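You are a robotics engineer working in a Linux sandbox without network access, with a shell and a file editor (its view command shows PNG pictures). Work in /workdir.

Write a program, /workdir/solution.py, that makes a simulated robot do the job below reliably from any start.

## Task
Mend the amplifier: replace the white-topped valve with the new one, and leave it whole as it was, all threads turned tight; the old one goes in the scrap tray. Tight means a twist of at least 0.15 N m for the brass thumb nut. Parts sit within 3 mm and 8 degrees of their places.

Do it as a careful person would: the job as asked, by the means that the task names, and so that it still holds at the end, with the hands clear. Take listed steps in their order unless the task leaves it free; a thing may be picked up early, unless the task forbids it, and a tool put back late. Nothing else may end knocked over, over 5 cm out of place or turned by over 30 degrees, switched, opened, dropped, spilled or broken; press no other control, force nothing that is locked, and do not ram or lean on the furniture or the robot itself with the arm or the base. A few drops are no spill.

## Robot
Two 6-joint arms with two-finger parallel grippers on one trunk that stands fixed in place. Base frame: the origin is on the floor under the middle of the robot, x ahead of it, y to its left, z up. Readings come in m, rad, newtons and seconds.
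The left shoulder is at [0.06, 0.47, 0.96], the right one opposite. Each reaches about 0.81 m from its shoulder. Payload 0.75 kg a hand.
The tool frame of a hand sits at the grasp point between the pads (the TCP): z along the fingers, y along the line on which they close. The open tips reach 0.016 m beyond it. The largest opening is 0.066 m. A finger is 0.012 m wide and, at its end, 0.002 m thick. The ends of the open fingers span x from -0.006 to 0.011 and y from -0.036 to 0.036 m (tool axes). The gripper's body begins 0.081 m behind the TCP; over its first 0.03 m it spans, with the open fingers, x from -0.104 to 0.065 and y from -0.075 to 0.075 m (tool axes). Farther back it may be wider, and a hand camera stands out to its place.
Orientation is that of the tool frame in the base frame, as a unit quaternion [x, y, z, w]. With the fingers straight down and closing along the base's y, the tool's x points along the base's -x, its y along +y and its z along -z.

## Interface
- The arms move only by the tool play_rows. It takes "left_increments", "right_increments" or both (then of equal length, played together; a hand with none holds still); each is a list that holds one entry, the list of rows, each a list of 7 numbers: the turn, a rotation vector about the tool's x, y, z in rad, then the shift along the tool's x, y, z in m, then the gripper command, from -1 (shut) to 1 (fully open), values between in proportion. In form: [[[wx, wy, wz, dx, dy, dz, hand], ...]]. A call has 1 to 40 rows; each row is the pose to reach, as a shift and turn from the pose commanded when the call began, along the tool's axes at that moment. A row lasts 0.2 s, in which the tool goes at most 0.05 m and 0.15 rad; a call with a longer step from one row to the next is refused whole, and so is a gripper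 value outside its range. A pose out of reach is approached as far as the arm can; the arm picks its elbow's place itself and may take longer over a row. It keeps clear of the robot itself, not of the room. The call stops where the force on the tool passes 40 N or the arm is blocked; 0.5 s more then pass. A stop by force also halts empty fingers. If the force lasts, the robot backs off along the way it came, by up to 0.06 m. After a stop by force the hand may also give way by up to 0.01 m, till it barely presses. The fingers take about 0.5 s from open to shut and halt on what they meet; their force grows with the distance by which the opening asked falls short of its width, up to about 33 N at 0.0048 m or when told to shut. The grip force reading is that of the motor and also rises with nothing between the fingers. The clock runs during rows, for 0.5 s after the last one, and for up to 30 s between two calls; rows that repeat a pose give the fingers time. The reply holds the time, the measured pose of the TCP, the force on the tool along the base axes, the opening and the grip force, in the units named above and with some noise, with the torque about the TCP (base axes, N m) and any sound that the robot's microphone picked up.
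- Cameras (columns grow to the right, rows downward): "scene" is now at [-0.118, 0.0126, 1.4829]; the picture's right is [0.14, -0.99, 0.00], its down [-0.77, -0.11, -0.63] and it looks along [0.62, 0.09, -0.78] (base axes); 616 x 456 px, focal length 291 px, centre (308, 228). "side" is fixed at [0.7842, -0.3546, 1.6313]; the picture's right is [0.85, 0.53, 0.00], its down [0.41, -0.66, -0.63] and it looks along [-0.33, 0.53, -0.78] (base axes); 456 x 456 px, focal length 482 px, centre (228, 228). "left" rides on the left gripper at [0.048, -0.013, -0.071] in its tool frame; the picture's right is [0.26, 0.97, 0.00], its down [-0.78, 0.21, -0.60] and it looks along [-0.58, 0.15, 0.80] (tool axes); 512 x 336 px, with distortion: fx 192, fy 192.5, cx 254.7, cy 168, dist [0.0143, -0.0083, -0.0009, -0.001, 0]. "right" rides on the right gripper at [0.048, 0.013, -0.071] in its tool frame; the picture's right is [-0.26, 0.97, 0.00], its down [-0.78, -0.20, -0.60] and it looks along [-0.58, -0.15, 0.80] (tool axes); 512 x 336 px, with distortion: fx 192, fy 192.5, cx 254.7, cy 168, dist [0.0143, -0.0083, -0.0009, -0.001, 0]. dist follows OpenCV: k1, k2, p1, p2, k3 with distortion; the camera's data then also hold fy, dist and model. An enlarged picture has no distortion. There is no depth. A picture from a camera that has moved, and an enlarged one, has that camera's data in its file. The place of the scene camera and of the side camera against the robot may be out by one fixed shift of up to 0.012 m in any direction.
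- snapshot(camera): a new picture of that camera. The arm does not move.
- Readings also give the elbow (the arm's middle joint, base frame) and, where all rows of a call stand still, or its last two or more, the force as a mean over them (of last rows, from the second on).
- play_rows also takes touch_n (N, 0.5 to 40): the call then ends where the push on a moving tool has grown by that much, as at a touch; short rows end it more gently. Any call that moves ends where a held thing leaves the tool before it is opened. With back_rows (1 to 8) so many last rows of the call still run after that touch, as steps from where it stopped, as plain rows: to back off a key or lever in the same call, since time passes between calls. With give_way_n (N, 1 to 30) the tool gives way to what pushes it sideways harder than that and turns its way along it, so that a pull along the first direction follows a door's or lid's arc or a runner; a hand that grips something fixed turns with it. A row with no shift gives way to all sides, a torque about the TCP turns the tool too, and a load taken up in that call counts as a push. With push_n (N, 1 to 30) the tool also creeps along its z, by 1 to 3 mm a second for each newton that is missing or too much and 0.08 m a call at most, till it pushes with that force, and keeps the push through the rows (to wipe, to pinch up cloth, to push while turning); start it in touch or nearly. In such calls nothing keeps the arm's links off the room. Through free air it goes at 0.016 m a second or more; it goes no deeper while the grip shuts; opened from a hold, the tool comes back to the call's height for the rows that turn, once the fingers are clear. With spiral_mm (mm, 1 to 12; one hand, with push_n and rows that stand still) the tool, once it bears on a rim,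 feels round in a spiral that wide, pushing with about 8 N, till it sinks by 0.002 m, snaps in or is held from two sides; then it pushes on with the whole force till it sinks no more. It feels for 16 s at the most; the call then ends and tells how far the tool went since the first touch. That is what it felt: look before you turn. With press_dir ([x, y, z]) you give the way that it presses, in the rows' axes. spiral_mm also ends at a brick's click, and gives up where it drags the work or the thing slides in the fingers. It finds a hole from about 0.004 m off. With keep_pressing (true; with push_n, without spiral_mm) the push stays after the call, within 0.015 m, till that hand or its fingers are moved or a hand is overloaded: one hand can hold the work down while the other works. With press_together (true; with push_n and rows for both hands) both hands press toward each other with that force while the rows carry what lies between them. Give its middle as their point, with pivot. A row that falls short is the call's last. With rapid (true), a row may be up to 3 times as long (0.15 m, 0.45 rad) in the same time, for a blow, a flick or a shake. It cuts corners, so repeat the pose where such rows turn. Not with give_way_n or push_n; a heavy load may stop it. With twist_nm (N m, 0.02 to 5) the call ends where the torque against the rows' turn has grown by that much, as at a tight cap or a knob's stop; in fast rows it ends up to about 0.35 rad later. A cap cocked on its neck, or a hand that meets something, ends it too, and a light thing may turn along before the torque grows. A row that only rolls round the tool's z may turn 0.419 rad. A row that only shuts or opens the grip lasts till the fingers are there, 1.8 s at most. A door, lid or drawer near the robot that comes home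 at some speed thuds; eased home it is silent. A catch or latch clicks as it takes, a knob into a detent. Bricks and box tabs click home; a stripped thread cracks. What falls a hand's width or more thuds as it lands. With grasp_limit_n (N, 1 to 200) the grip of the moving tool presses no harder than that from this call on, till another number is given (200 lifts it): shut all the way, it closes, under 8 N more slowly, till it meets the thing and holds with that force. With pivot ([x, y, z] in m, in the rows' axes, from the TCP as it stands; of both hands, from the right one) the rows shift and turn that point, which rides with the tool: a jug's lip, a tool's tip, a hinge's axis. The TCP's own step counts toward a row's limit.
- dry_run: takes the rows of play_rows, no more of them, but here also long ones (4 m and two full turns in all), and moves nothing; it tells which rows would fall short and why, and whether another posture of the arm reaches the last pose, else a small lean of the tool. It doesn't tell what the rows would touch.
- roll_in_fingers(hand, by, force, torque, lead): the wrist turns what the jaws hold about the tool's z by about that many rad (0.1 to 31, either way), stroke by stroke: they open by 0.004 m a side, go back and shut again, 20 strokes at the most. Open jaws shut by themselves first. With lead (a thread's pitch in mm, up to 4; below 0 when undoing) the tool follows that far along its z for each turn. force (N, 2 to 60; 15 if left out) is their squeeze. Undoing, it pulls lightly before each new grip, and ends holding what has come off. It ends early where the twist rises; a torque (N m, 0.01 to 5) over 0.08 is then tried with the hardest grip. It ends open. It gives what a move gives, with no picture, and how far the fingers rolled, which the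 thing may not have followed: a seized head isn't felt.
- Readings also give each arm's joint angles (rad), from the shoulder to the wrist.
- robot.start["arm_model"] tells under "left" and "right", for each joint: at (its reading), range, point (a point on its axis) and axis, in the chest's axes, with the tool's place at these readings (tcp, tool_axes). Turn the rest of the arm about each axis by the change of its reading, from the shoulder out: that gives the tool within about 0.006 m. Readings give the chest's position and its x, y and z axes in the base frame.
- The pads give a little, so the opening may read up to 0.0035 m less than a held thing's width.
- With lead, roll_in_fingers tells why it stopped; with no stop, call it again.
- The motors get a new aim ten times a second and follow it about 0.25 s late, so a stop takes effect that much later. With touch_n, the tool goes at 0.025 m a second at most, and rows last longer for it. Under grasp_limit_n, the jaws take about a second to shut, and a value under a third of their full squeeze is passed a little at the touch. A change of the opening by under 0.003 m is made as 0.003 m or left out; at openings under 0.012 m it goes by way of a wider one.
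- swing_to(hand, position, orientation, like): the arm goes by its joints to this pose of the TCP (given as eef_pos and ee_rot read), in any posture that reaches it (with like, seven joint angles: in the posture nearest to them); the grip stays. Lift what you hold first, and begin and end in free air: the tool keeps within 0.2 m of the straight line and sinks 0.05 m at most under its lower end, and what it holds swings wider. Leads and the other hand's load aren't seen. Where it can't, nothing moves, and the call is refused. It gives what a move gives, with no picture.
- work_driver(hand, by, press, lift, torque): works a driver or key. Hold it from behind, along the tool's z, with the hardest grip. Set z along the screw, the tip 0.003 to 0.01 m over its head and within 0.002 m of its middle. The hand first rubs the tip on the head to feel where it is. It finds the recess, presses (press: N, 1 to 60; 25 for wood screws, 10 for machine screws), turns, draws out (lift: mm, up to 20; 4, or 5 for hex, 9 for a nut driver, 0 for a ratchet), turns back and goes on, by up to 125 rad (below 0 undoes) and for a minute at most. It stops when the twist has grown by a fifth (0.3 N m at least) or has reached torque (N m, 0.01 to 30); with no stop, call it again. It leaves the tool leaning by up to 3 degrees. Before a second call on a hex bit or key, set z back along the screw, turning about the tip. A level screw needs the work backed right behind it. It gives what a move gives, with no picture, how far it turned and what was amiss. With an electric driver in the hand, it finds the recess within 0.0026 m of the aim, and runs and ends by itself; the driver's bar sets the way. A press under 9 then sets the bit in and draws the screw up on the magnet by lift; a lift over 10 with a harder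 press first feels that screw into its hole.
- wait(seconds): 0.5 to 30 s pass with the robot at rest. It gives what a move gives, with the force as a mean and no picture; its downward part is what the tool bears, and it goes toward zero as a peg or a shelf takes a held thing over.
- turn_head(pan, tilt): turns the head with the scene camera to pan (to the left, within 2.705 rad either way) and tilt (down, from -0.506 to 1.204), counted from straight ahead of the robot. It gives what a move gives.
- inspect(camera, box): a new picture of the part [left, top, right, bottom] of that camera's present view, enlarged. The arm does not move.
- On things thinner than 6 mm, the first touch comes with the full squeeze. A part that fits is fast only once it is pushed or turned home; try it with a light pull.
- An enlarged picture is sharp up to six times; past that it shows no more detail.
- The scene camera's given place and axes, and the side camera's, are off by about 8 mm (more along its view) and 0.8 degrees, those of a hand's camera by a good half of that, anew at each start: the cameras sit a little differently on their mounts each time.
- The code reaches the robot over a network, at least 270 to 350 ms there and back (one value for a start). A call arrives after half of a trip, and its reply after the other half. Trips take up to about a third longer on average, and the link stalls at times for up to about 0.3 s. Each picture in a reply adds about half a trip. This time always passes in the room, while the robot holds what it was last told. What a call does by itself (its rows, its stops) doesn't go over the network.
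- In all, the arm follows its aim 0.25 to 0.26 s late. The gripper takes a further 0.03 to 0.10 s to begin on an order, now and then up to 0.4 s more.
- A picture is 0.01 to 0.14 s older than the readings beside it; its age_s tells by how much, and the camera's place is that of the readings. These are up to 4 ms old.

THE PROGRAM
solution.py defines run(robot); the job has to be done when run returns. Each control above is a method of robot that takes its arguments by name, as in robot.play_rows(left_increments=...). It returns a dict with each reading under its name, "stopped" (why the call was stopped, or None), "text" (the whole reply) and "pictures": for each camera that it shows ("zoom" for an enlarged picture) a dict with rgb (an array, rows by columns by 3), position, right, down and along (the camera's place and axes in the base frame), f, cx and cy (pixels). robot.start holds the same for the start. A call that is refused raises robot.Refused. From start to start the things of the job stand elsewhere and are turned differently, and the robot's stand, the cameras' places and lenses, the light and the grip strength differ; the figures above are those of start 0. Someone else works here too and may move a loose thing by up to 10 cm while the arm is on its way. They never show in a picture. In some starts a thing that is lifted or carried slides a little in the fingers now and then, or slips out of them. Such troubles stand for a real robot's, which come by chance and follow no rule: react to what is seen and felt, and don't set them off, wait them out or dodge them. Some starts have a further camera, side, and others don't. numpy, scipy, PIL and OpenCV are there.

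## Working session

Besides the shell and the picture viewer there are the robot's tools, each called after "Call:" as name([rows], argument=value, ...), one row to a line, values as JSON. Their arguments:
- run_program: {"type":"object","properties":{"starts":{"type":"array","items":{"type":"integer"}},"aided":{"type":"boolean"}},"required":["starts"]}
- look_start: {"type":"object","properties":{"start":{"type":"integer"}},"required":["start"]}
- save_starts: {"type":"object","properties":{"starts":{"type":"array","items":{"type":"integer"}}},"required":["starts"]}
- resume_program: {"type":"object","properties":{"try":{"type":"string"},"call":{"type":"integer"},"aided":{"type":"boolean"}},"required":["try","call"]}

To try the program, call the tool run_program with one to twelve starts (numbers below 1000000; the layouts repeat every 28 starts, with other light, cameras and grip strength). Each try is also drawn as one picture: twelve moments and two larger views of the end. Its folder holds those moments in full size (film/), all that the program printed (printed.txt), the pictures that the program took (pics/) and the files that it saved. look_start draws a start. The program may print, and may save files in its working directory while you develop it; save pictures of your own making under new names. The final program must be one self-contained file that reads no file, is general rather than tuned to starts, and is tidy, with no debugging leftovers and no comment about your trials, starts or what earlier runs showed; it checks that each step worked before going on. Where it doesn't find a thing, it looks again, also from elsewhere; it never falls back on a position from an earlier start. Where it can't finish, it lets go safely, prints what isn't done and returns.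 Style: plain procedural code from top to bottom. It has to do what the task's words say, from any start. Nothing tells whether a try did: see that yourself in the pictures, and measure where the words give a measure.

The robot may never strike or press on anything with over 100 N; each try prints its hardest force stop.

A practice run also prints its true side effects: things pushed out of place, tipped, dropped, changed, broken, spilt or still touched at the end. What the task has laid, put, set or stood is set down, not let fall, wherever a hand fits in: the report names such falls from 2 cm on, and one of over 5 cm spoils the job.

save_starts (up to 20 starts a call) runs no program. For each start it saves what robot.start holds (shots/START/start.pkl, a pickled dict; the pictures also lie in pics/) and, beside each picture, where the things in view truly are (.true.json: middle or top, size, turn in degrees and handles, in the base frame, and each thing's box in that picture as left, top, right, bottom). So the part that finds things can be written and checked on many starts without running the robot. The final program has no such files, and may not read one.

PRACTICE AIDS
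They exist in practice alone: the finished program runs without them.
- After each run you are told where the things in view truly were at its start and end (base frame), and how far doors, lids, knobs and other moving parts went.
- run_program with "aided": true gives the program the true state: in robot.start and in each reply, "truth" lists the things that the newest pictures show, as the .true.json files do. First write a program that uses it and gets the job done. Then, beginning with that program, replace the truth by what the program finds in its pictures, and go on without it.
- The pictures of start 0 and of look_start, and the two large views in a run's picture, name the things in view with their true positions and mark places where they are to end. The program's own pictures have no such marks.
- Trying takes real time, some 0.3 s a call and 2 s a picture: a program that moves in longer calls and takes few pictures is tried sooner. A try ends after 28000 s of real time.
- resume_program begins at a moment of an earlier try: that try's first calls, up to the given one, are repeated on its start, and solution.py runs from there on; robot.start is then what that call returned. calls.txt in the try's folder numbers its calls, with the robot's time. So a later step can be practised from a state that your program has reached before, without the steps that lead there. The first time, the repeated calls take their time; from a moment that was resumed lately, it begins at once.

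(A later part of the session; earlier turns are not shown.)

```bash
cd /workdir; cat src/d_things.py src/e_nuts.py
```

```text
def sighted_place(arm, point):
    """Sights the amplifier around a point given in its frame."""
    for width, reach in ((380, 0.01), (512, 0.03)):
        if sight_amplifier(arm, photograph(arm, apply(world["amplifier"], point), width), reach):
            return
    find_amplifier(arm)
    raise Trouble("the amplifier was not where it had been")


# ---------------------------------------------------------------- finding loose things

def list_things():
    """What is known of each loose thing. Postures place its middle over the surface that it rests on."""
    turns = [spin(angle) for angle in np.radians(np.arange(0, 180, 6))]
    lying = [spin(angle) @ frame(axes=rotation((0, np.pi / 2 + slant, 0))) @ frame((0, 0, -0.05))
             for angle in np.radians(np.arange(0, 360, 10)) for slant in (-0.25, 0, 0.25)]
    common = {"middle": (0, 0, 0), "slants": [0], "turns": [-0.1, 0, 0.1], "pose": None, "lost": True}
    world["nut"] = {side: dict(common, name="nut", model=NUT, marks=marks(NUT, [None, DARK, YELLOW]), size=0.055,
                               postures={NUT_HEIGHT: [np.eye(4)]}, width=0.023, turns=[0], side=side, height=0.0)
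                    for side in (-1, 1)}
    world["bar"] = dict(common, name="bar", model=BAR, marks=BAR, size=0.24, postures={BAR_THICKNESS: turns},
                        width=0.0365)
    world["tray"] = dict(common, name="tray", model=TRAY, marks=marks(TRAY, [None, None, YELLOW]), size=0.2,
                         postures={0.026: turns}, slants=[-0.15, 0, 0.15])
    for name, model, cues in (("old valve", OLD_VALVE, [DULL, BRIGHT, None, DULL]),
                              ("new valve", NEW_VALVE, [DULL, DULL, None, BRIGHT, BRIGHT, BLUE])):
        world[name] = dict(common, name=name, model=model, marks=marks(model, cues), size=0.16, width=0.028,
                           postures={0.011: lying, 0.05: [frame((0, 0, -0.05))]}, middle=(0, 0, 0.05),
                           slants=np.arange(-3, 4) * 0.15, turns=[-0.2, 0, 0.2])


def other_arm(arm):
    return world["left" if arm is world["right"] else "right"]


def middle_of(thing):
    return apply(thing["pose"], thing["middle"])


def close_up(arm, thing, pose):
    """A picture that just takes in a thing at that pose."""
    middle = apply(pose, thing["middle"])
    distance = norm(middle - (true_pose(arm) @ arm["mount"])[:3, 3])
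    camera = photograph(arm, middle, np.clip(230 * thing["size"] / distance, 90, 512), thing)
    camera["screens"] += placed(true_pose(other_arm(arm)), whole_fingers(reading(other_arm(arm), "width")))
    keep(camera, thing['name'].replace(' ', ''), guess=pose)  #DEV
    return camera


def sight(arm, thing):
    """Takes a new look at a thing where it was last seen; returns how far it is from there, or None."""
    pose, quality = settle(close_up(arm, thing, thing["pose"]), thing, thing["pose"], (0.006, 0.1))
    shift = norm(apply(pose, thing["middle"]) - middle_of(thing))
    log('sight', thing['name'], np.round(quality, 2), np.round(difference(pose @ frame(thing['middle']), thing['pose'] @ frame(thing['middle'])) * [1e3, 1e3, 1e3, 57, 57, 57], 1))  #DEV
    thing["lost"] = quality < CONVINCING
    if thing["lost"]:
        return None
    thing["pose"] = pose
    return shift


def whiteness(camera, pose):
    """How bright the darker parts of a valve's top are, against the brightest things in the picture."""
    points = apply(pose, lathe([(0.004, 0.0935), (0.009, 0.0915), (0.012, 0.088)]))
    facing = (points - apply(pose, (0, 0, 0.08))) @ unit(camera["pose"][:3, 3] - points.mean(axis=0))
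    shades = sample(camera["image"], project(camera, points[facing > np.median(facing)])[None]).min(axis=2)
    return np.percentile(shades, 30) / np.percentile(camera["image"], 97)


def is_other(thing, camera, pose):
    """Whether what was found at a pose is another thing of the same shape."""
    middle = apply(pose, thing["middle"])
    if thing["name"] == "nut":
        twin = world["nut"][-thing["side"]]
        return not twin["lost"] and norm(middle_of(twin) - middle) < 0.02
    if thing["name"].endswith("valve"):
        log('whiteness', np.round(whiteness(camera, pose), 2))  #DEV
        seated = any(norm(seat(side, 0.05)[:3, 3] - middle) < 0.035 for side in world["valves"])
        return seated or (whiteness(camera, pose) > WHITE) != (thing is world["old valve"])
    return False


def likely_poses(arm, thing, spot):
    """Searches one picture of the surroundings of a spot, and checks the best places in enlarged pictures."""
    camera, found = photograph(arm, spot, 400), []
    keep(camera, 'search', spot=spot)  #DEV
    camera["screens"] += screens(placed(world["amplifier"], amplifier_model()))
    for level in (BOARD_TOP, CHASSIS_TOP):
        for height, postures in thing["postures"].items():
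            centre = np.r_[spot[:2], on_amplifier(z=level + height)[2, 3]]
            for guess in candidates(camera, thing["marks"], postures, centre, 0.346, 3):
                middle = apply(guess, thing["middle"])
                x, y, _ = apply(inv(world["amplifier"]), middle)
                if (level == CHASSIS_TOP) != (-0.04 < x < 0.12 and abs(y) < 0.13):
                    continue
                view = close_up(arm, thing, guess)
                pose, quality = max((settle(view, thing, turned_about(guess, UP * flip, middle), (0.01, 0.2))
                                     for flip in (0, np.pi)), key=lambda f: f[1])
                log('checked', thing['name'], np.round(quality, 2), np.round(apply(pose, thing['middle']), 3))  #DEV
                if quality > 0.55 and not is_other(thing, view, pose):
                    if quality > 0.8:
                        return [pose]
                    found.append((quality, pose))
    return [pose for _, pose in sorted(found, key=lambda f: -f[0])]


def find(arm, thing):
    """Searches the bench for a thing, from where it was last seen outward, twice over with the hand turned."""
    stand_by(other_arm(arm))
    if not arm["thing"]:
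        open_hand(arm, 0.066)
    last = on_amplifier(0.05, -0.22) if thing["pose"] is None else thing["pose"]
    first = np.r_[apply(last, thing["middle"])[:2], BENCH_HEIGHT]
    spots = [on_amplifier(x, y)[:3, 3] for x in (-0.06, 0.14) for y in (-0.42, -0.22, -0.02, 0.18)]
    spots = [spot for spot in spots if norm((spot - arm["shoulder"])[:2]) < 0.78]
    for turn in (0.0, np.sign(arm["shoulder"][1])):
        for spot in [first] + sorted(spots, key=lambda spot: norm(spot - first)):
            look_at(arm, spot, 0.26, turn)
            for pose in likely_poses(arm, thing, spot):
                flip = thing is world["bar"] and pose[:3, 1] @ last[:3, 1] < 0
                thing["pose"] = pose @ spin(np.pi * flip)
                look_at(arm, middle_of(thing), 0.15, turn)
                if sight(arm, thing) is not None:
                    return
    raise Trouble(f"the {thing['name']} was not found")


# ---------------------------------------------------------------- picking up and setting down

def take_hold(arm, thing, force):
    """Shuts the fingers on a thing; returns whether they met it."""
    width = shut_hand(arm, force)
    log('took', thing['name'], width)  #DEV
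    if abs(width - thing["width"]) > 0.004:
        return False
    arm["thing"], arm["held"] = thing, inv(true_pose(arm)) @ thing["pose"]
    return True


def measure_hold(arm):
    """Looks at how the held thing sits in the fingers."""
    thing = arm["thing"]
    camera = close_up(arm, thing, true_pose(arm) @ arm["held"])
    camera.update(pose=arm["mount"], screens=placed(inv(camera["tool"]), camera["screens"]))
    held, quality = settle(camera, thing, arm["held"], (0.004, 0.06))
    log('hold', thing['name'], np.round(quality, 2), np.round(difference(held @ frame(thing['middle']), arm['held'] @ frame(thing['middle'])) * [1e3, 1e3, 1e3, 57, 57, 57], 1), 'at', np.round(held[:3, 3] * 1e3, 1), np.round(held[:3, 2], 3))  #DEV
    if quality < 0.35:
        raise Trouble(f"the {thing['name']} is not seen clearly in the hand")
    if quality > 0.6:
        arm["held"] = held if thing is world["bar"] else squared(held, np.array([0, 1, 0]))


def pick_up(arm, thing, grips, force):
    """Picks up a loose thing with the best of the grips that the function grips offers."""
    opening, misses = thing["width"] + 0.018, 0
    for _ in range(8):
        if arm["thing"] is thing:
            return
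        if thing["lost"]:
            find(arm, thing)
        grip = choose(arm, grips(arm, thing, misses), opening)
        travel(arm, backed(grip, 0.045))
        open_hand(arm, opening)
        grip = inv(thing["pose"]) @ grip
        shift = sight(arm, thing)
        if shift is None or shift > 0.015:
            continue
        move(arm, backed(thing["pose"] @ grip, 0.02), 0.01, 0.001)
        if sight(arm, thing) is None:
            continue
        grip = thing["pose"] @ grip
        move(arm, backed(grip, 0.012), 0.01, 0.001)
        if advance(arm, grip, grip[:3, 2]):
            open_hand(arm, thing["width"] + 0.008)
            advance(arm, grip, grip[:3, 2])
        if take_hold(arm, thing, force):
            nudge(arm, 0.025 * UP, 0.008)
            measure_hold(arm)
        else:
            misses += 1
            open_hand(arm, opening)
            move(arm, backed(true_pose(arm), 0.04), 0.015)
    if arm["thing"] is not thing:
        raise Trouble(f"the {thing['name']} could not be picked up")


def set_down(arm, goal, room=0.018):
    """Lowers the held thing until it rests, lets go and draws back."""
    travel(arm, raised(goal, 0.035))
    move(arm, raised(goal, 0.008), 0.01)
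    if not advance(arm, raised(goal, -0.02)):
        raise Trouble(f"the {arm['thing']['name']} met nothing to rest on")
    let_go(arm, room)


def let_go(arm, room=0.018, back=0.035):
    thing = arm["thing"]
    thing.update(pose=true_pose(arm) @ arm["held"], lost=False)
    open_hand(arm, thing["width"] + room)
    move(arm, backed(true_pose(arm), back), 0.015)


def approach(arm, goal, target):
    """Comes down over a pose on the amplifier, sighting it around target; returns where that pose then is."""
    goal = inv(world["amplifier"]) @ goal
    travel(arm, within_reach(arm, raised(world["amplifier"] @ goal, 0.05)))
    sighted_place(arm, target)
    move(arm, within_reach(arm, raised(world["amplifier"] @ goal, 0.025)))
    sighted_place(arm, target)
    return world["amplifier"] @ goal


# ---------------------------------------------------------------- the thumb nuts

def stud_point(side, height=0.0):
    """The middle of a nut's top when it stands that high over the bar."""
    return on_amplifier(0, side * STUD_Y, BAR_TOP + NUT_HEIGHT + height)[:3, 3]


def nut_grip(top, lean, yaw, offset=0.0035):
    """The tool holding a nut; offset is how far the nut lies off the wrist's axis, toward the fingers' middle."""
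    axes = rotation(UP * yaw) @ rotation((0, -lean, 0)) @ DOWN
    return frame(top - 0.0055 * UP - axes @ (offset, 0, 0.0115), axes)


def nut_posture(arm, top):
    """Lean and yaw for turning a nut: upright enough to roll the wrist, or else leaning for short strokes."""
    yaw = heading(outward(arm, top))
    for lean in np.radians(np.arange(41)):
        grip = nut_grip(top, lean, yaw + (0 if lean < ROLLING_LEAN else SHORT_STROKE))
        if norm(apply(grip, (0, 0, -0.2)) - arm["shoulder"]) <= WRIST_REACH + 0.005:
            return lean, yaw
    raise Trouble("a nut is out of reach")


def swing(arm, centre, angle, free=False):
    """Turns the whole hand about the upright through centre; a positive angle undoes a nut."""
    path, start, count = [read_joints(arm)], true_pose(arm), int(abs(angle) / 0.12) + 1
    for share in np.arange(1, count + 1) / count:
        path.append(true_joints_for(arm, turned_about(start, UP * angle * share, centre), path[-1]))
    return follow(arm, path, free)


def start_stroke(arm, top, way, rolling):
    """Brings the open fingers round a nut, wound back for a stroke: way 1 undoes it, way -1 does it up."""
    lean, yaw = nut_posture(arm, top)
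    open_hand(arm, 0.038)
    if rolling:
        roll_to(arm, -way * ROLL_LIMIT)
        grip = nut_grip(top, lean, yaw, 0.0) @ spin(way * ROLL_LIMIT)
    else:
        grip = nut_grip(top, lean, yaw - way * SHORT_STROKE)
        if abs(read_joints(arm)[5]) > 1.5:
            roll_to(arm, -way * SHORT_STROKE)
        swing(arm, top, wrap(heading(grip[:3, 1]) - heading(true_pose(arm)[:3, 1])), True)
    move(arm, grip, 0.01, 0.0012, 0.002)


def go_to_nut(arm, nut):
    """Brings the open hand over a nut that is on its stud."""
    side, height = nut["side"], min(nut["height"], THREAD)
    open_hand(arm, 0.05)
    approach(arm, nut_grip(stud_point(side), *nut_posture(arm, stud_point(side))), (0, 0.06 * side, BAR_TOP))
    nut["pose"] = frame(stud_point(side, height))
    if sight(arm, nut) is None:
        world["nuts"].discard(side)
        raise Trouble("a nut is no longer on its stud")


def grip_on_stud(arm, force):
    if shut_hand(arm, force) < 0.018:
        raise Trouble("the fingers missed a nut")


def stroke(arm, nut, way, force):
    """Turns the nut on a stud by one stroke; returns how far that carries it along the thread."""
    top = stud_point(nut["side"], min(nut["height"], THREAD))
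    rolling = nut_posture(arm, top)[0] < ROLLING_LEAN
    start_stroke(arm, top, way, rolling)
    grip_on_stud(arm, force)
    if rolling:
        roll_to(arm, way * ROLL_LIMIT)
    else:
        swing(arm, top, 2 * way * SHORT_STROKE)
    return PITCH * (ROLL_LIMIT if rolling else SHORT_STROKE) / np.pi


def comes_along(arm):
    """Lifts a lightly held nut. The fingers slide off one that the thread still holds."""
    arm["thing"], start = None, true_pose(arm)[2, 3]
    for _ in range(4):
        risen = true_pose(arm)[2, 3] - start
        if risen < 0.016:
            nudge(arm, (0.022 - risen) * UP)
    play(arm, [arm["aim"]] * 4)
    log('comes along?', np.round(risen * 1e3), reading(arm, 'width'))  #DEV
    return reading(arm, "width") > 0.018


def nut_grips(arm, nut, misses):
    needed = nut_posture(arm, stud_point(nut["side"]))[0]
    return [(abs(yaw) + 0.5 * lean + 4 * (lean < needed), nut_grip(nut["pose"][:3, 3], lean, yaw))
            for yaw in np.radians(np.arange(-180, 180, 15)) for lean in (needed, 0.0, needed + 0.25)]


def park_nut(arm):
    point = on_amplifier(-0.061, 0.192 + 0.022 * arm["thing"]["side"], BOARD_TOP + NUT_HEIGHT)[:3, 3]
    set_down(arm, choose(arm, [(abs(yaw), holding(arm, point, yaw)) for yaw in np.arange(-1.5, 1.6, 0.25)], 0.035), 0.012)


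def unscrew(arm, nut):
    """Undoes a nut stroke by stroke; near the thread's end it is let go only when it will not lift off."""
    side = nut["side"]
    go_to_nut(arm, nut)
    while nut["height"] < 2 * THREAD:
        nut["height"] += stroke(arm, nut, 1, LIGHT_GRIP if nut["height"] else FULL_GRIP)
        held = inv(true_pose(arm)) @ frame(stud_point(side, min(nut["height"], THREAD)))
        if nut["height"] > THREAD - 0.0007 and comes_along(arm):
            world["nuts"].discard(side)
            arm["thing"], arm["held"] = nut, held
            shut_hand(arm, FIRM_GRIP)
            measure_hold(arm)
            return
    raise Trouble("a nut does not come off")


def take_off_nut(side):
    arm, nut = world["left"], world["nut"][side]
    if side in world["nuts"]:
        unscrew(arm, nut)
    pick_up(arm, nut, nut_grips, FIRM_GRIP)
    park_nut(arm)


def twist(arm):
    """The torque with which a nut resists being done up, as the wrist's motor feels it."""
    axis = true_pose(arm)[:3, 2]
    return np.dot(reading(arm, "torque"), axis) / axis[2]


def start_thread(arm, nut):
    """Sets the held nut on its stud and turns it until the thread holds it."""
    side = nut["side"]
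    yaw = nut_posture(arm, stud_point(side))[1] + SHORT_STROKE
    for _ in range(5):
        approach(arm, holding(arm, stud_point(side, THREAD), yaw), (0, 0.07 * side, BAR_TOP))
        measure_hold(arm)
        move(arm, holding(arm, stud_point(side, THREAD + 0.009), yaw), 0.005, 0.0008)
        advance(arm, holding(arm, stud_point(side, THREAD - 0.008), yaw))
        log('on stud', np.round(((true_pose(arm) @ arm['held'])[:3, 3] - stud_point(side)) * 1e3, 1))  #DEV
        swing(arm, stud_point(side), -2 * SHORT_STROKE)
        shut_hand(arm, LIGHT_GRIP)
        if not comes_along(arm):
            nut["height"] = THREAD - 0.0003
            world["nuts"].add(side)
            return
        arm["thing"] = nut
        shut_hand(arm, FIRM_GRIP)
    raise Trouble("a nut does not catch its thread")


def tighten(arm, nut):
    """Turns a nut in small steps until it resists with the tightening torque."""
    top, friction = stud_point(nut["side"]), None
    for _ in range(10):
        start_stroke(arm, top, -1, False)
        if friction is None:
            friction = np.mean([twist(arm) for _ in range(4) if not swing(arm, top, -0.03)])
            log('friction', friction)  #DEV
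        grip_on_stud(arm, FULL_GRIP)
        turned, felt = 0.0, [0.0]
        while turned < 2 * SHORT_STROKE - 0.1 and reading(arm, "width") > 0.0205:
            step = 0.15 if felt[-1] < 0.1 else 0.04
            swing(arm, top, -step)
            turned += step
            felt.append(twist(arm) - friction)
            if np.mean(felt[-2:]) > TIGHTENING_TORQUE:
                log('felt', np.round(felt, 2), reading(arm, 'width'))  #DEV
                return
        log('felt', np.round(felt, 2), reading(arm, 'width'))  #DEV
    raise Trouble("a nut does not come tight")


def put_on_nut(side):
    arm, nut = world["left"], world["nut"][side]
    if side not in world["nuts"]:
        pick_up(arm, nut, nut_grips, FIRM_GRIP)
        if np.arcsin(-arm["held"][0, 2]) < nut_posture(arm, stud_point(side))[0] - 0.12:
            park_nut(arm)
            pick_up(arm, nut, nut_grips, FIRM_GRIP)
        start_thread(arm, nut)
        checkpoint(f'started{side}')  #DEV
    else:
        go_to_nut(arm, nut)
    step = 0.0
    while nut["height"] > step + 0.0001:
        step = stroke(arm, nut, -1, LIGHT_GRIP)
        nut["height"] -= step
    checkpoint(f'rundown{side}')  #DEV
    tighten(arm, nut)
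    open_hand(arm, 0.04)
    move(arm, within_reach(arm, raised(true_pose(arm), 0.035)), 0.015)


# ---------------------------------------------------------------- the retainer bar

def bar_grip(lean=0.0):
    """The tool holding the bar across its middle, in the bar's frame, with the camera toward its y."""
    axes = rotation(UP * -np.pi / 2) @ rotation((0, -lean, 0)) @ DOWN
    return frame((0, 0, -0.0073) - axes @ (0.0035, 0, FINGER_TIP), axes)


def bar_grips(arm, bar, misses):
    return [(lean + flip, bar["pose"] @ spin(flip) @ bar_grip(lean)) for flip in (0, np.pi) for lean in (0, 0.2)]


def park_bar(arm):
    rest = on_amplifier(0.062, 0.197, BOARD_TOP + BAR_THICKNESS) @ spin(np.pi / 2)
    set_down(arm, min((rest @ spin(flip) @ inv(arm["held"]) for flip in (0, np.pi)), key=lambda pose: pose[0, 0]))


def take_off_bar():
    arm, bar = world["left"], world["bar"]
    if world["bar on"]:
        open_hand(arm, 0.056)
        move(arm, approach(arm, on_amplifier(z=BAR_TOP) @ bar_grip(), (0, 0, BAR_TOP)), 0.01, 0.001, 0.001)
        bar.update(pose=on_amplifier(z=BAR_TOP), lost=False)
        if not take_hold(arm, bar, FULL_GRIP):
            raise Trouble("the bar was not gripped")
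        nudge(arm, 0.025 * UP)
        world["bar on"] = False
        measure_hold(arm)
        checkpoint('barheld')  #DEV
    pick_up(arm, bar, bar_grips, FULL_GRIP)
    park_bar(arm)


def put_on_bar():
    """Lowers the bar onto its studs; where it stops on them it is lifted and tried a little aside."""
    arm, bar = world["left"], world["bar"]
    pick_up(arm, bar, bar_grips, FULL_GRIP)
    for x, y in SEEKING:
        approach(arm, on_amplifier(z=BAR_TOP + 0.003) @ inv(arm["held"]), (0, 0, BAR_TOP))
        measure_hold(arm)
        move(arm, on_amplifier(x, y, BAR_TOP + 0.026) @ inv(arm["held"]), 0.01, 0.0008)
        advance(arm, on_amplifier(x, y, BAR_TOP - 0.008) @ inv(arm["held"]))
        measure_hold(arm)
        off = difference(true_pose(arm) @ arm["held"], on_amplifier(z=BAR_TOP))
        log('bar', np.round(off * [1e3, 1e3, 1e3, 57, 57, 57], 1))  #DEV
        if abs(off[2]) < 0.0035 and norm(off[3:5]) < 0.05:
            let_go(arm)
            world["bar on"] = True
            return
        nudge(arm, (0.03 - off[2]) * UP)
    raise Trouble("the bar does not go onto its studs")
```

```bash
cd /workdir; cat src/f_valves.py src/g_run.py; cat src/b_vision.py
```

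```text
# ---------------------------------------------------------------- the valves

def seat(side, height=0.0):
    """The pose of a valve that stands that high over its seat, with its y along the fingers' closing line."""
    return on_amplifier(0, side * SOCKET_Y, VALVE_SEAT + height) @ spin(-np.pi / 2)


def top_grip():
    """The left hand reaching down over a valve's top, in the valve's frame."""
    axes = rotation((0, -TOP_GRIP_LEAN, 0)) @ DOWN
    return frame((0, 0, 0.053) - axes @ (0.0035, 0, FINGER_TIP), axes)


def cross_grip(station=0.036, slant=0.0):
    """The right hand across a valve, in the valve's frame; a positive slant turns the top away from the wrist."""
    axes = rotation((0, np.pi / 2 - slant, 0))
    return frame((0, 0, station) - axes @ (0.0035, 0, 0.0055), axes)


def valve_grips(arm, valve, misses):
    pose = squared(valve["pose"], np.cross(valve["pose"][:3, 2], -UP))
    upright = pose[2, 2] > 0.7
    stations = np.roll([0.036, 0.02, 0.05, 0.066], -misses)
    options = []
    for rank, station in enumerate(stations):
        for slant in np.radians(np.arange(-45, 46, 7.5)):
            for about in np.radians(np.arange(-180, 180, 20) if upright else np.arange(-40, 41, 5)):
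                for askew in (0, -0.14, 0.14):
                    grip = pose @ spin(about) @ cross_grip(station, slant) @ spin(askew)
                    cost = 0.4 * rank + abs(slant) + (slant < -0.2) + 3 * abs(askew) + 3 * abs(grip[2, 1])
                    if grip[2, 2] < -0.6 and (askew == 0 or grip[:3, 0] @ outward(arm, grip[:3, 3]) > 0.7):
                        options.append((cost, grip))
    return options


def suits_handover(held):
    """Whether a valve in the right hand offers its top to the left one."""
    station = (np.array([0.0035, 0, 0.0055]) - held[:3, 3]) @ held[:3, 2]
    return -0.22 < held[2, 2] < 0.65 and held[0, 2] < 0 and station < 0.045


def lying(point, yaw, slant=0.0, about=0.0):
    """A valve lying with its middle at a point and its top toward yaw."""
    return frame(point) @ spin(yaw) @ frame(axes=rotation((0, np.pi / 2 + slant, 0))) @ spin(about) @ frame((0, 0, -0.047))


def lay_aside(arm):
    """Lays the held valve on a free spot on the arm's own side."""
    options = []
    for x, y in ((0.0, -0.36), (0.06, -0.34), (0.0, -0.2), (-0.11, 0.1)):
        point = on_amplifier(x, y, VALVE_RADIUS + BOARD_TOP * (y > -0.28 and x > -0.08))[:3, 3]
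        if world["tray"]["lost"] or norm(middle_of(world["tray"]) - point) > 0.115:
            options += [(abs(np.sin(yaw)) + 8 * rise, lying(point + 0.04 * rise * UP, yaw, -rise) @ inv(arm["held"]))
                        for yaw in np.radians(np.arange(0, 360, 20)) for rise in (0, 0.6)]
    set_down(arm, choose(arm, options, 0.046), 0.014)


def hand_over(giver, taker):
    """Passes a valve between the hands, which meet in a V over the right end of the board."""
    valve, outward_lean = giver["thing"], rotation((0, -0.3, 0))
    place = on_amplifier(0.03, -0.19, 0.19) @ frame(axes=outward_lean @ rotation((-np.pi / 4, 0, 0))) @ frame((0, 0, -0.05))
    places = {"left": place, "right": place @ spin(np.pi / 2)}
    grip = top_grip() if taker is world["left"] else cross_grip()
    stand_by(taker)
    travel(giver, places[giver["name"]] @ inv(giver["held"]))
    measure_hold(giver)
    open_hand(taker, 0.05)
    valve["pose"] = true_pose(giver) @ giver["held"]
    for distance in (0.065, 0.045, 0.015):
        valve["pose"] = squared(valve["pose"], places[taker["name"]][:3, 1])
        move(taker, backed(valve["pose"] @ grip, distance), 0.025, 0.003, 0.003)
        if sight(taker, valve) is None:
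            raise Trouble(f"the {taker['name']} hand does not see the valve that it is to take")
    move(taker, squared(valve["pose"], places[taker["name"]][:3, 1]) @ grip, 0.01, 0.001)
    if not take_hold(taker, valve, FIRM_GRIP):
        raise Trouble(f"the {taker['name']} hand missed the valve")
    open_hand(giver, 0.048)
    move(giver, backed(true_pose(giver), 0.06), 0.015)
    stand_by(giver)
    measure_hold(taker)


def white_topped_side(arm):
    """Which of the two valves has the white top."""
    approach(arm, seat(0, 0.04) @ top_grip(), (0, 0, BAR_TOP - 0.03))
    camera = photograph(arm, seat(0, VALVE_LENGTH)[:3, 3], 400)
    keep(camera, 'tops')  #DEV
    shades = {side: whiteness(camera, seat(side)) for side in (-1, 1)}
    log('tops', shades)  #DEV
    side = max(shades, key=shades.get)
    if shades[side] < 1.3 * shades[-side]:
        raise Trouble("neither valve has a clearly white top")
    return side


def grip_in_socket(arm, valve, side, height=0.0):
    """Takes hold of a valve that stands in a socket."""
    open_hand(arm, 0.046)
    approach(arm, seat(side, 0.025) @ top_grip(), (0, side * SOCKET_Y, SOCKET_TOP))
    move(arm, seat(side, 0.02) @ top_grip(), 0.01, 0.002)
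    sighted_place(arm, (0, side * SOCKET_Y, SOCKET_TOP))
    move(arm, seat(side, height) @ top_grip(), 0.01, 0.001)
    valve.update(pose=seat(side, height), lost=False)
    if not take_hold(arm, valve, FULL_GRIP):
        raise Trouble(f"the {valve['name']} was not gripped")


def pull_old_valve(arm, side):
    """Pulls harder and harder until the valve is heard or felt to leave its socket."""
    valve, world["heard"] = world["old valve"], ""
    grip_in_socket(arm, valve, side)
    arm["thing"] = None
    for pull in (0.022, 0.032, 0.045, 0.06):
        risen = nudge(arm, pull * UP)
        log('pull', pull, np.round(risen, 4), reading(arm, 'force'), world['heard'])  #DEV
        if "pop" in world["heard"] or risen > 0.012:
            break
    if "pop" not in world["heard"] and (sight(arm, valve) or 0) < 0.008:
        raise Trouble("the old valve does not leave its socket")
    world["valves"].discard(side)
    arm["thing"] = valve
    nudge(arm, max(0.025 - risen, 0.004) * UP)
    measure_hold(arm)


def lay_in_tray(arm):
    tray = world["tray"]
    for _ in range(6):
        if tray["lost"]:
            find(arm, tray)
        floor = tray["pose"] @ frame((0, 0, VALVE_RADIUS - TRAY_DEPTH))
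        options = [(2 * abs(slant) + abs(about), floor @ lying((0, 0, 0), yaw, slant, about) @ inv(arm["held"]))
                   for yaw in (0, np.pi) for slant in (0, -0.08, 0.08, -0.16, 0.16) for about in np.arange(-0.3, 0.31, 0.05)]
        options = [(cost + 0.1 * pose[:3, 0] @ outward(arm, pose[:3, 3]), pose) for cost, pose in options]
        goal = choose(arm, options, 0.04)
        travel(arm, within_reach(arm, raised(goal, 0.08) @ frame((0.03, 0, 0))))
        goal = inv(tray["pose"]) @ goal @ arm["held"]
        shift = sight(arm, tray)
        if shift is not None and shift < 0.015:
            measure_hold(arm)
            set_down(arm, tray["pose"] @ goal @ inv(arm["held"]), 0.01)
            return
    raise Trouble("the tray does not stay in sight")


def lies_in_tray(arm, valve):
    """Looks at a loose valve and at the tray, and tells whether the one lies in the other."""
    open_hand(arm, 0.066)
    for thing in (valve, world["tray"]):
        if thing["lost"] or sight(arm, thing) is None:
            find(arm, thing)
    place = apply(inv(world["tray"]["pose"]), middle_of(valve))
    log('in tray', np.round(place * 1e3))  #DEV
    return abs(place[0]) < 0.03 and abs(place[1]) < 0.03 and place[2] < 0.003


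def scrap_old_valve():
    left, right, valve = world["left"], world["right"], world["old valve"]
    if world["tray"]["pose"] is None:
        find(right, world["tray"])
    if len(world["valves"]) == 2:
        stand_by(right)
        world["side"] = white_topped_side(left)
        pull_old_valve(left, world["side"])
        checkpoint('pulled')  #DEV
    if left["thing"]:
        hand_over(left, right)
        checkpoint('oldright')  #DEV
    if right["thing"] or not lies_in_tray(right, valve):
        pick_up(right, valve, valve_grips, FIRM_GRIP)
        lay_in_tray(right)
        move(right, within_reach(right, raised(true_pose(right), 0.05) @ frame((0.02, 0, 0))))
        if not lies_in_tray(right, valve):
            raise Trouble("the old valve does not lie in the tray")


def valve_offset(arm, side):
    """Where the held valve's end is against its seat, from new looks at both."""
    sighted_place(arm, (0, side * SOCKET_Y, SOCKET_TOP))
    measure_hold(arm)
    log('valve at', np.round(difference(true_pose(arm) @ arm['held'], seat(side)) * [1e3, 1e3, 1e3, 57, 57, 57], 1), tr('valve')[1:])  #DEV
    return difference(true_pose(arm) @ arm["held"], seat(side))[:3]


def enter_socket(arm, side):
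    """Lowers the spigot onto the socket's hole; where it stops on the rim it is lifted and tried a little aside."""
    above = SOCKET_TOP - VALVE_SEAT + 0.01
    approach(arm, seat(side, above - 0.005) @ inv(arm["held"]), (0, side * SOCKET_Y, SOCKET_TOP))
    for x, y in SEEKING:
        move(arm, seat(side, above) @ inv(arm["held"]), 0.005, 0.001)
        valve_offset(arm, side)
        advance(arm, frame((x, y, -0.006)) @ seat(side) @ inv(arm["held"]))
        height = valve_offset(arm, side)[2]
        if height < 0.009:
            return
        nudge(arm, (above - height) * UP)
    raise Trouble("the new valve does not go into its socket")


def press_home(arm, side):
    """Presses the valve down until it snaps in; if nothing is heard, a light pull has to leave it there."""
    shut_hand(arm, FULL_GRIP)
    for force in (12, 26, 34, 42, 50, 58):
        press(arm, force)
        if "snap" in world["heard"]:
            break
    else:
        shut_hand(arm, LIGHT_GRIP / 2)
        nudge(arm, 0.01 * UP)
    if valve_offset(arm, side)[2] > 0.0035:
        raise Trouble("the new valve is not fast in its socket")


def fetch_new_valve(left, right, side):
    """Gets the new valve into the left hand: from the bench by way of the right hand, or where it stands in the socket."""
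    valve = world["new valve"]
    if valve["pose"] is not None and not right["thing"] and norm(valve["pose"][:3, 3] - seat(side)[:3, 3]) < 0.01:
        grip_in_socket(left, valve, side, 0.002)
        return
    stand_by(left)
    for _ in range(3):
        pick_up(right, valve, valve_grips, FIRM_GRIP)
        checkpoint('newright')  #DEV
        if suits_handover(right["held"]):
            hand_over(right, left)
            checkpoint('newleft')  #DEV
            return
        lay_aside(right)
    raise Trouble("the new valve sits badly in the right hand")


def fit_new_valve():
    left, side, world["heard"] = world["left"], world["side"], ""
    if not left["thing"]:
        fetch_new_valve(left, world["right"], side)
    if norm(difference(true_pose(left) @ left["held"], seat(side))[:3]) > 0.008:
        enter_socket(left, side)
    press_home(left, side)
    world["valves"].add(side)
    let_go(left, back=0.045)


# ---------------------------------------------------------------- the job

def calibrate_cameras():
    for arm, point in ((world["right"], (0.3, -0.3, 1.1)), (world["left"], (0.36, 0.12, 1.11))):
        move(arm, reaching(arm, point, 0))
        calibrate_camera(arm)


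def survey():
    """Lets each hand see the amplifier, which ties both arms to it."""
    left, right = world["left"], world["right"]
    stand_by(right)
    find_amplifier(left)
    stand_by(left)
    find_amplifier(right)
    look_at(right, on_amplifier(0.02, -0.1, 0.08)[:3, 3], 0.2, -0.6)
    sight_amplifier(right, photograph(right), 0.03)
    stand_by(right)


def check_the_whole():
    """A last look at both nuts."""
    for side in (1, -1):
        go_to_nut(world["left"], world["nut"][side])


def free_hands():
    """Opens each empty hand and draws it back from whatever it is near."""
    for arm in (world["left"], world["right"]):
        if not arm["thing"] and true_pose(arm)[2, 3] < TRAVEL_HEIGHT + 0.05:
            open_hand(arm, max(reading(arm, "width"), 0.046))
            move(arm, backed(true_pose(arm), 0.045), 0.015)


def empty_hand(arm):
    """Sets down what a hand still holds at its resting place."""
    if arm["thing"]:
        {"nut": park_nut, "bar": park_bar}.get(arm["thing"]["name"], lay_aside)(arm)


def lower_and_let_go(arm):
    """Sets down what a hand still holds on whatever is straight below."""
    if arm["thing"]:
        advance(arm, raised(true_pose(arm), BENCH_HEIGHT - true_pose(arm)[2, 3]))
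        let_go(arm)


def attempt(step, *arguments):
    """Runs a step; returns what went wrong, or None."""
    try:
        step(*arguments)
    except (Trouble, world["robot"].Refused) as trouble:
        log('TROUBLE', step.__name__, trouble)  #DEV
        return str(trouble)
    return None


def work(steps):
    """Takes the steps in order, each again after a mishap; returns the names of those that are not done."""
    for index, (name, *step) in enumerate(steps):
        for _ in range(ATTEMPTS):
            log('STEP', name)  #DEV
            trouble = attempt(*step)
            if trouble is None:
                checkpoint(name.replace(' ', '_'))  #DEV
                break
            print(f"{name}: {trouble}")
            attempt(free_hands)
        else:
            return [name for name, *_ in steps[index:]]
    return []


STEPS = [("calibrate the cameras", calibrate_cameras),
         ("find the amplifier", survey),
         ("take off the left nut", take_off_nut, 1),
         ("take off the right nut", take_off_nut, -1),
         ("take off the bar", take_off_bar),
         ("scrap the old valve", scrap_old_valve),
         ("fit the new valve", fit_new_valve),
         ("put on the bar", put_on_bar),
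         ("put on the right nut", put_on_nut, -1),
         ("put on the left nut", put_on_nut, 1),
         ("check the whole", check_the_whole)]


def run(robot):
    set_up(robot)
    list_things()
    not_done = work(STEPS)
    for arm in (world["left"], world["right"]):
        for step in (empty_hand, lower_and_let_go, stand_by):
            attempt(step, arm)
    print("Not done: " + ", ".join(not_done) if not_done else "The amplifier is mended.")
# ---------------------------------------------------------------- fitting models to pictures

def project(camera, points):
    local = apply(inv(camera["pose"]), points)
    return local[..., :2] / np.maximum(local[..., 2:], 1e-3) * camera["f"] + camera["centre"]


def sample(image, pixels):
    pixels = pixels.astype(np.float32)
    return cv2.remap(image, pixels[..., 0], pixels[..., 1], cv2.INTER_LINEAR, borderMode=cv2.BORDER_REPLICATE)


def hidden(camera, points, pieces):
    """Which of the points lie behind one of the solid pieces."""
    eye = camera["pose"][:3, 3]
    rays = points - eye
    last = 1 - 0.002 / norm(rays, axis=1)
    result = np.zeros(len(points), bool)
    for faces in (p["faces"] for p in pieces if p["faces"] is not None):
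        rate = rays @ faces[:, :3].T
        crossing = (0.0007 - faces[:, 3] - faces[:, :3] @ eye) / np.where(np.abs(rate) < 1e-12, 1e-12, rate)
        enter = np.where(rate < 0, crossing, 0).max(axis=1).clip(0)
        result |= enter < np.minimum(np.where(rate >= 0, crossing, 1).min(axis=1), last)
    return result


def outline(camera, pose, model, step=4.0):
    """Visible outline points of a model: world places, outward normals in the picture, cues and weights."""
    height, width = camera["image"].shape[:2]
    pieces, rows = placed(pose, model), [np.zeros((0, 9))]
    for piece in pieces:
        corners = piece["points"]
        depth = apply(inv(camera["pose"]), corners)[:, 2]
        if not piece["weight"] or depth.min() < 0.004:
            continue
        pixels = project(camera, corners)
        hull = cv2.convexHull(pixels.astype(np.float32), returnPoints=False)[:, 0]
        sides = pixels[np.roll(hull, -1)] - pixels[hull]
        lengths = norm(sides, axis=1) + 1e-9
        run_up = np.r_[0, np.cumsum(lengths)]
        stations = np.arange(step / 2, run_up[-1], step)
        k = np.searchsorted(run_up, stations) - 1
        a, b, share = hull[k], np.roll(hull, -1)[k], (stations - run_up[k]) / lengths[k]
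        share = share * depth[a] / (share * depth[a] + (1 - share) * depth[b])
        points = corners[a] + (corners[b] - corners[a]) * share[:, None]
        spots = project(camera, points)
        keep = (spots > 3).all(axis=1) & (spots < (width - 4, height - 4)).all(axis=1)
        keep &= apply(inv(pose), points)[:, 2] > piece["above"]
        keep[keep] = ~hidden(camera, points[keep], [p for p in pieces if p is not piece] + camera["screens"])
        normals = np.c_[sides[k, 1], -sides[k, 0]] / lengths[k, None]
        rows.append(np.c_[points, normals, np.tile(np.r_[piece["cue"], piece["weight"]], (len(k), 1))][keep])
    rows = np.vstack(rows)
    return rows[:, :3], rows[:, 3:5], rows[:, 5:8], rows[:, 8]


def contrast(change, cues):
    return np.where(cues.any(axis=1)[:, None], np.einsum("nsc,nc->ns", change, cues), norm(change, axis=2))


def find_edges(camera, pixels, normals, cues, reach):
    """For each outline point, how far along its normal the picture's edge lies, and how clear it is."""
    steps = np.arange(-reach - 1.5, reach + 1.6, 0.5)
    along = np.c_[-normals[:, 1], normals[:, 0]]
    profile = sum(sample(camera["image"], (pixels + k * along)[:, None] + steps[:, None] * normals[:, None])
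                  for k in (-1.2, 0, 1.2)) / 3
    edge = contrast(profile[:, :-4] - profile[:, 4:], cues)
    before, middle, after, steps = edge[:, :-2], edge[:, 1:-1], edge[:, 2:], steps[3:-3]
    peaks = (middle >= before) & (middle > after)
    best = (peaks * np.sqrt(middle.clip(0)) * np.exp(-0.5 * (steps / reach) ** 2)).argmax(axis=1)
    a, b, c, found = (values[np.arange(len(best)), best] for values in (before, middle, after, peaks))
    offset = steps[best] + 0.25 * np.clip((a - c) / np.minimum(a - 2 * b + c, -1e-6), -1, 1)
    return offset, np.clip((b - 3) / 15, 0, 1) * found


def edge_slopes(camera, points, normals, centre):
    """How many pixels each outline point moves along its normal for a shift, and for a turn about centre."""
    seen = apply(inv(camera["pose"]), points)
    slope = np.c_[normals, -(normals * seen[:, :2]).sum(axis=1) / seen[:, 2]] * camera["f"] / seen[:, 2:]
    slope = slope @ camera["pose"][:3, :3].T
    return np.c_[slope, np.cross(points - centre, slope)]


def uncertainty(camera, pose, model, centre):
    """The covariance of a fitted pose's shift and turn, from the edges that the picture shows."""
    points, normals, cues, weights = outline(camera, pose, model)
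    offset, clarity = find_edges(camera, project(camera, points), normals, cues, 2)
    slopes = edge_slopes(camera, points, normals, centre) / EDGE_ERROR
    return inv(np.eye(6) + (slopes.T * clarity * weights * (np.abs(offset) < 1)) @ slopes)


def fit(camera, pose, model, spread, about=(0, 0, 0)):
    """Moves a model onto a picture's edges, held to its first pose by spread (for shifts, for turns).

    Returns the pose and the share of the outline that lies on an edge.
    """
    first, prior = pose, np.diag(np.repeat(spread, 3) ** -2.0)
    for reach in (10, 7, 5, 3, 2, 2):
        points, normals, cues, weights = outline(camera, pose, model)
        if len(points) < 24:
            return first, 0.0
        local, pixels = apply(inv(pose), points), project(camera, points)
        offset, clarity = find_edges(camera, pixels, normals, cues, reach)
        targets = pixels + offset[:, None] * normals
        for tolerance in np.maximum(0.5, reach * 0.5 * 0.7 ** np.arange(5)):
            points, centre = apply(pose, local), apply(pose, about)
            error = ((targets - project(camera, points)) * normals).sum(axis=1)
            jacobian = edge_slopes(camera, points, normals, centre)
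            trusted = jacobian.T * clarity * weights / (1 + (error / tolerance) ** 2) ** 2
            pull = prior @ difference(first @ frame(about), pose @ frame(about))
            step = np.linalg.solve(prior + trusted @ jacobian, pull + trusted @ error)
            pose = frame(step[:3]) @ turned_about(pose, step[3:], centre)
    return pose, np.average(clarity * (np.abs(error) < 1), weights=np.minimum(weights, 1))


def slide(camera, pose, model, reach):
    """Shifts a model across the picture, by about reach at most, to where it fits best; returns pose and score."""
    points, normals, cues, weights = outline(camera, pose, model, 6.0)
    if len(points) < 16:
        return pose, 0.0
    scale = camera["f"] / np.median(apply(inv(camera["pose"]), points)[:, 2])
    step = max(2.0, reach * scale / 20)
    image = cv2.GaussianBlur(camera["image"], (0, 0), 0.75 * step)
    shifts = step * np.mgrid[-20:21, -20:21].reshape(2, -1).T
    inside, outside = (sample(image, (project(camera, points) + way * step * normals)[:, None] + shifts) for way in (-1, 1))
    edges = np.tanh(contrast(inside - outside, cues) / np.where(cues.any(axis=1), 30, 60)[:, None])
    scores = weights @ edges / weights.sum()
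    return frame(camera["pose"][:3, :2] @ shifts[scores.argmax()] / scale) @ pose, scores.max()


def overhead(camera, centre, size, pixel):
    """The picture, redrawn as if the camera looked straight down, for a level square around centre."""
    count, eye = int(size / pixel), camera["pose"][:3, 3]
    plane = centre + (np.mgrid[:count, :count].T - count // 2) * pixel @ DOWN[:2]
    pixels = project(camera, plane)
    valid = (pixels > 1).all(axis=2) & (pixels < np.array(camera["image"].shape[1::-1]) - 2).all(axis=2)
    valid[valid] = ~hidden(camera, plane[valid], camera["screens"])
    return {"image": sample(camera["image"], pixels), "pose": frame(eye, DOWN), "f": (eye - centre)[2] / pixel,
            "centre": count // 2 + DOWN[:2] @ (eye - centre) / pixel, "screens": [], "valid": valid, "plane": plane}


def edge_field(top, cue):
    """Edge directions as complex numbers. With no cue their angles are doubled, so that both senses agree."""
    down, across = np.gradient(cv2.GaussianBlur(top["image"], (0, 0), 1.2), axis=(0, 1))
    slope = (across + 1j * down) * cv2.erode(top["valid"].astype(np.uint8), np.ones((7, 7), np.uint8))[..., None]
    if cue.any():
        return slope @ cue / (np.abs(slope @ cue) + 3)
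    return (slope ** 2).sum(axis=2) / ((np.abs(slope) ** 2).sum(axis=2) + 12)


def candidates(camera, model, postures, centre, size, count=4, pixel=0.0012):
    """The likeliest poses of a thing that lies, in one of the postures, within a square around centre."""
    top = overhead(camera, np.asarray(centre, float), size, pixel)
    fields = {tuple(p["cue"]): np.fft.fft2(edge_field(top, p["cue"])) for p in model if p["weight"]}
    shape, scores = top["valid"].shape, []
    for posture in postures:
        points, normals, cues, weights = outline(top, frame(centre) @ posture, model, 1.5)
        columns, rows = (np.round(project(top, points)).astype(int) - shape[0] // 2).T
        inward, spectrum = -normals @ (1, 1j), 0
        for cue, field in fields.items():
            kernel = np.zeros(shape, complex)
            np.add.at(kernel, (rows, columns), (cues == cue).all(axis=1) * weights * inward ** (1 if any(cue) else 2))
            spectrum = spectrum + field * np.fft.fft2(kernel).conj()
        scores.append(np.fft.ifft2(spectrum).real / weights.sum())
    best, which, found = np.max(scores, axis=0), np.argmax(scores, axis=0), []
    for _ in range(count):
        spot = np.unravel_index(best.argmax(), shape)
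        if best[spot] > 0.15:
            found.append(frame(top["plane"][spot]) @ postures[which[spot]])
            log('candidate', np.round(best[spot], 2), top["plane"][spot])  #DEV
            DEV['scores'] = DEV.get('scores', []) + [round(float(best[spot]), 2)]  #DEV
        best[norm(top["plane"] - top["plane"][spot], axis=2) < 0.02] = 0
    return found


def settle(camera, thing, guess, spread):
    """Fits a thing near guess. While that is not convincing, other distances, slants and turns are tried."""
    model = thing["model"]
    best = fit(camera, guess, model, spread, thing["middle"])
    for round_, reach in enumerate((0.01, 0.025, 0.01, 0.01)):
        if best[1] > 0.85 or (round_ > 1 and best[1] < 0.45):
            break
        start = best[0] if round_ > 1 else guess
        middle = apply(start, thing["middle"])
        sight_line = middle - camera["pose"][:3, 3]
        hinge = unit(np.cross(start[:3, 2], sight_line))
        guesses = [frame(sight_line * stretch) @ turned_about(start, hinge * slant + unit(sight_line) * turn, middle)
                   for stretch in np.array([-0.12, 0, 0.12]) / max(round_, 1) for slant in thing["slants"]
                   for turn in np.array(thing["turns"] if round_ else [0]) / max(round_, 1)]
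        guesses = sorted((slide(camera, pose, model, reach) for pose in guesses), key=lambda g: -g[1])
        fits = [fit(camera, pose, model, spread, thing["middle"]) for pose, _ in guesses[:6]]
        best = max([best] + fits, key=lambda f: f[1])
    show([camera], best[0], model, best[1])  #DEV
    return best
```

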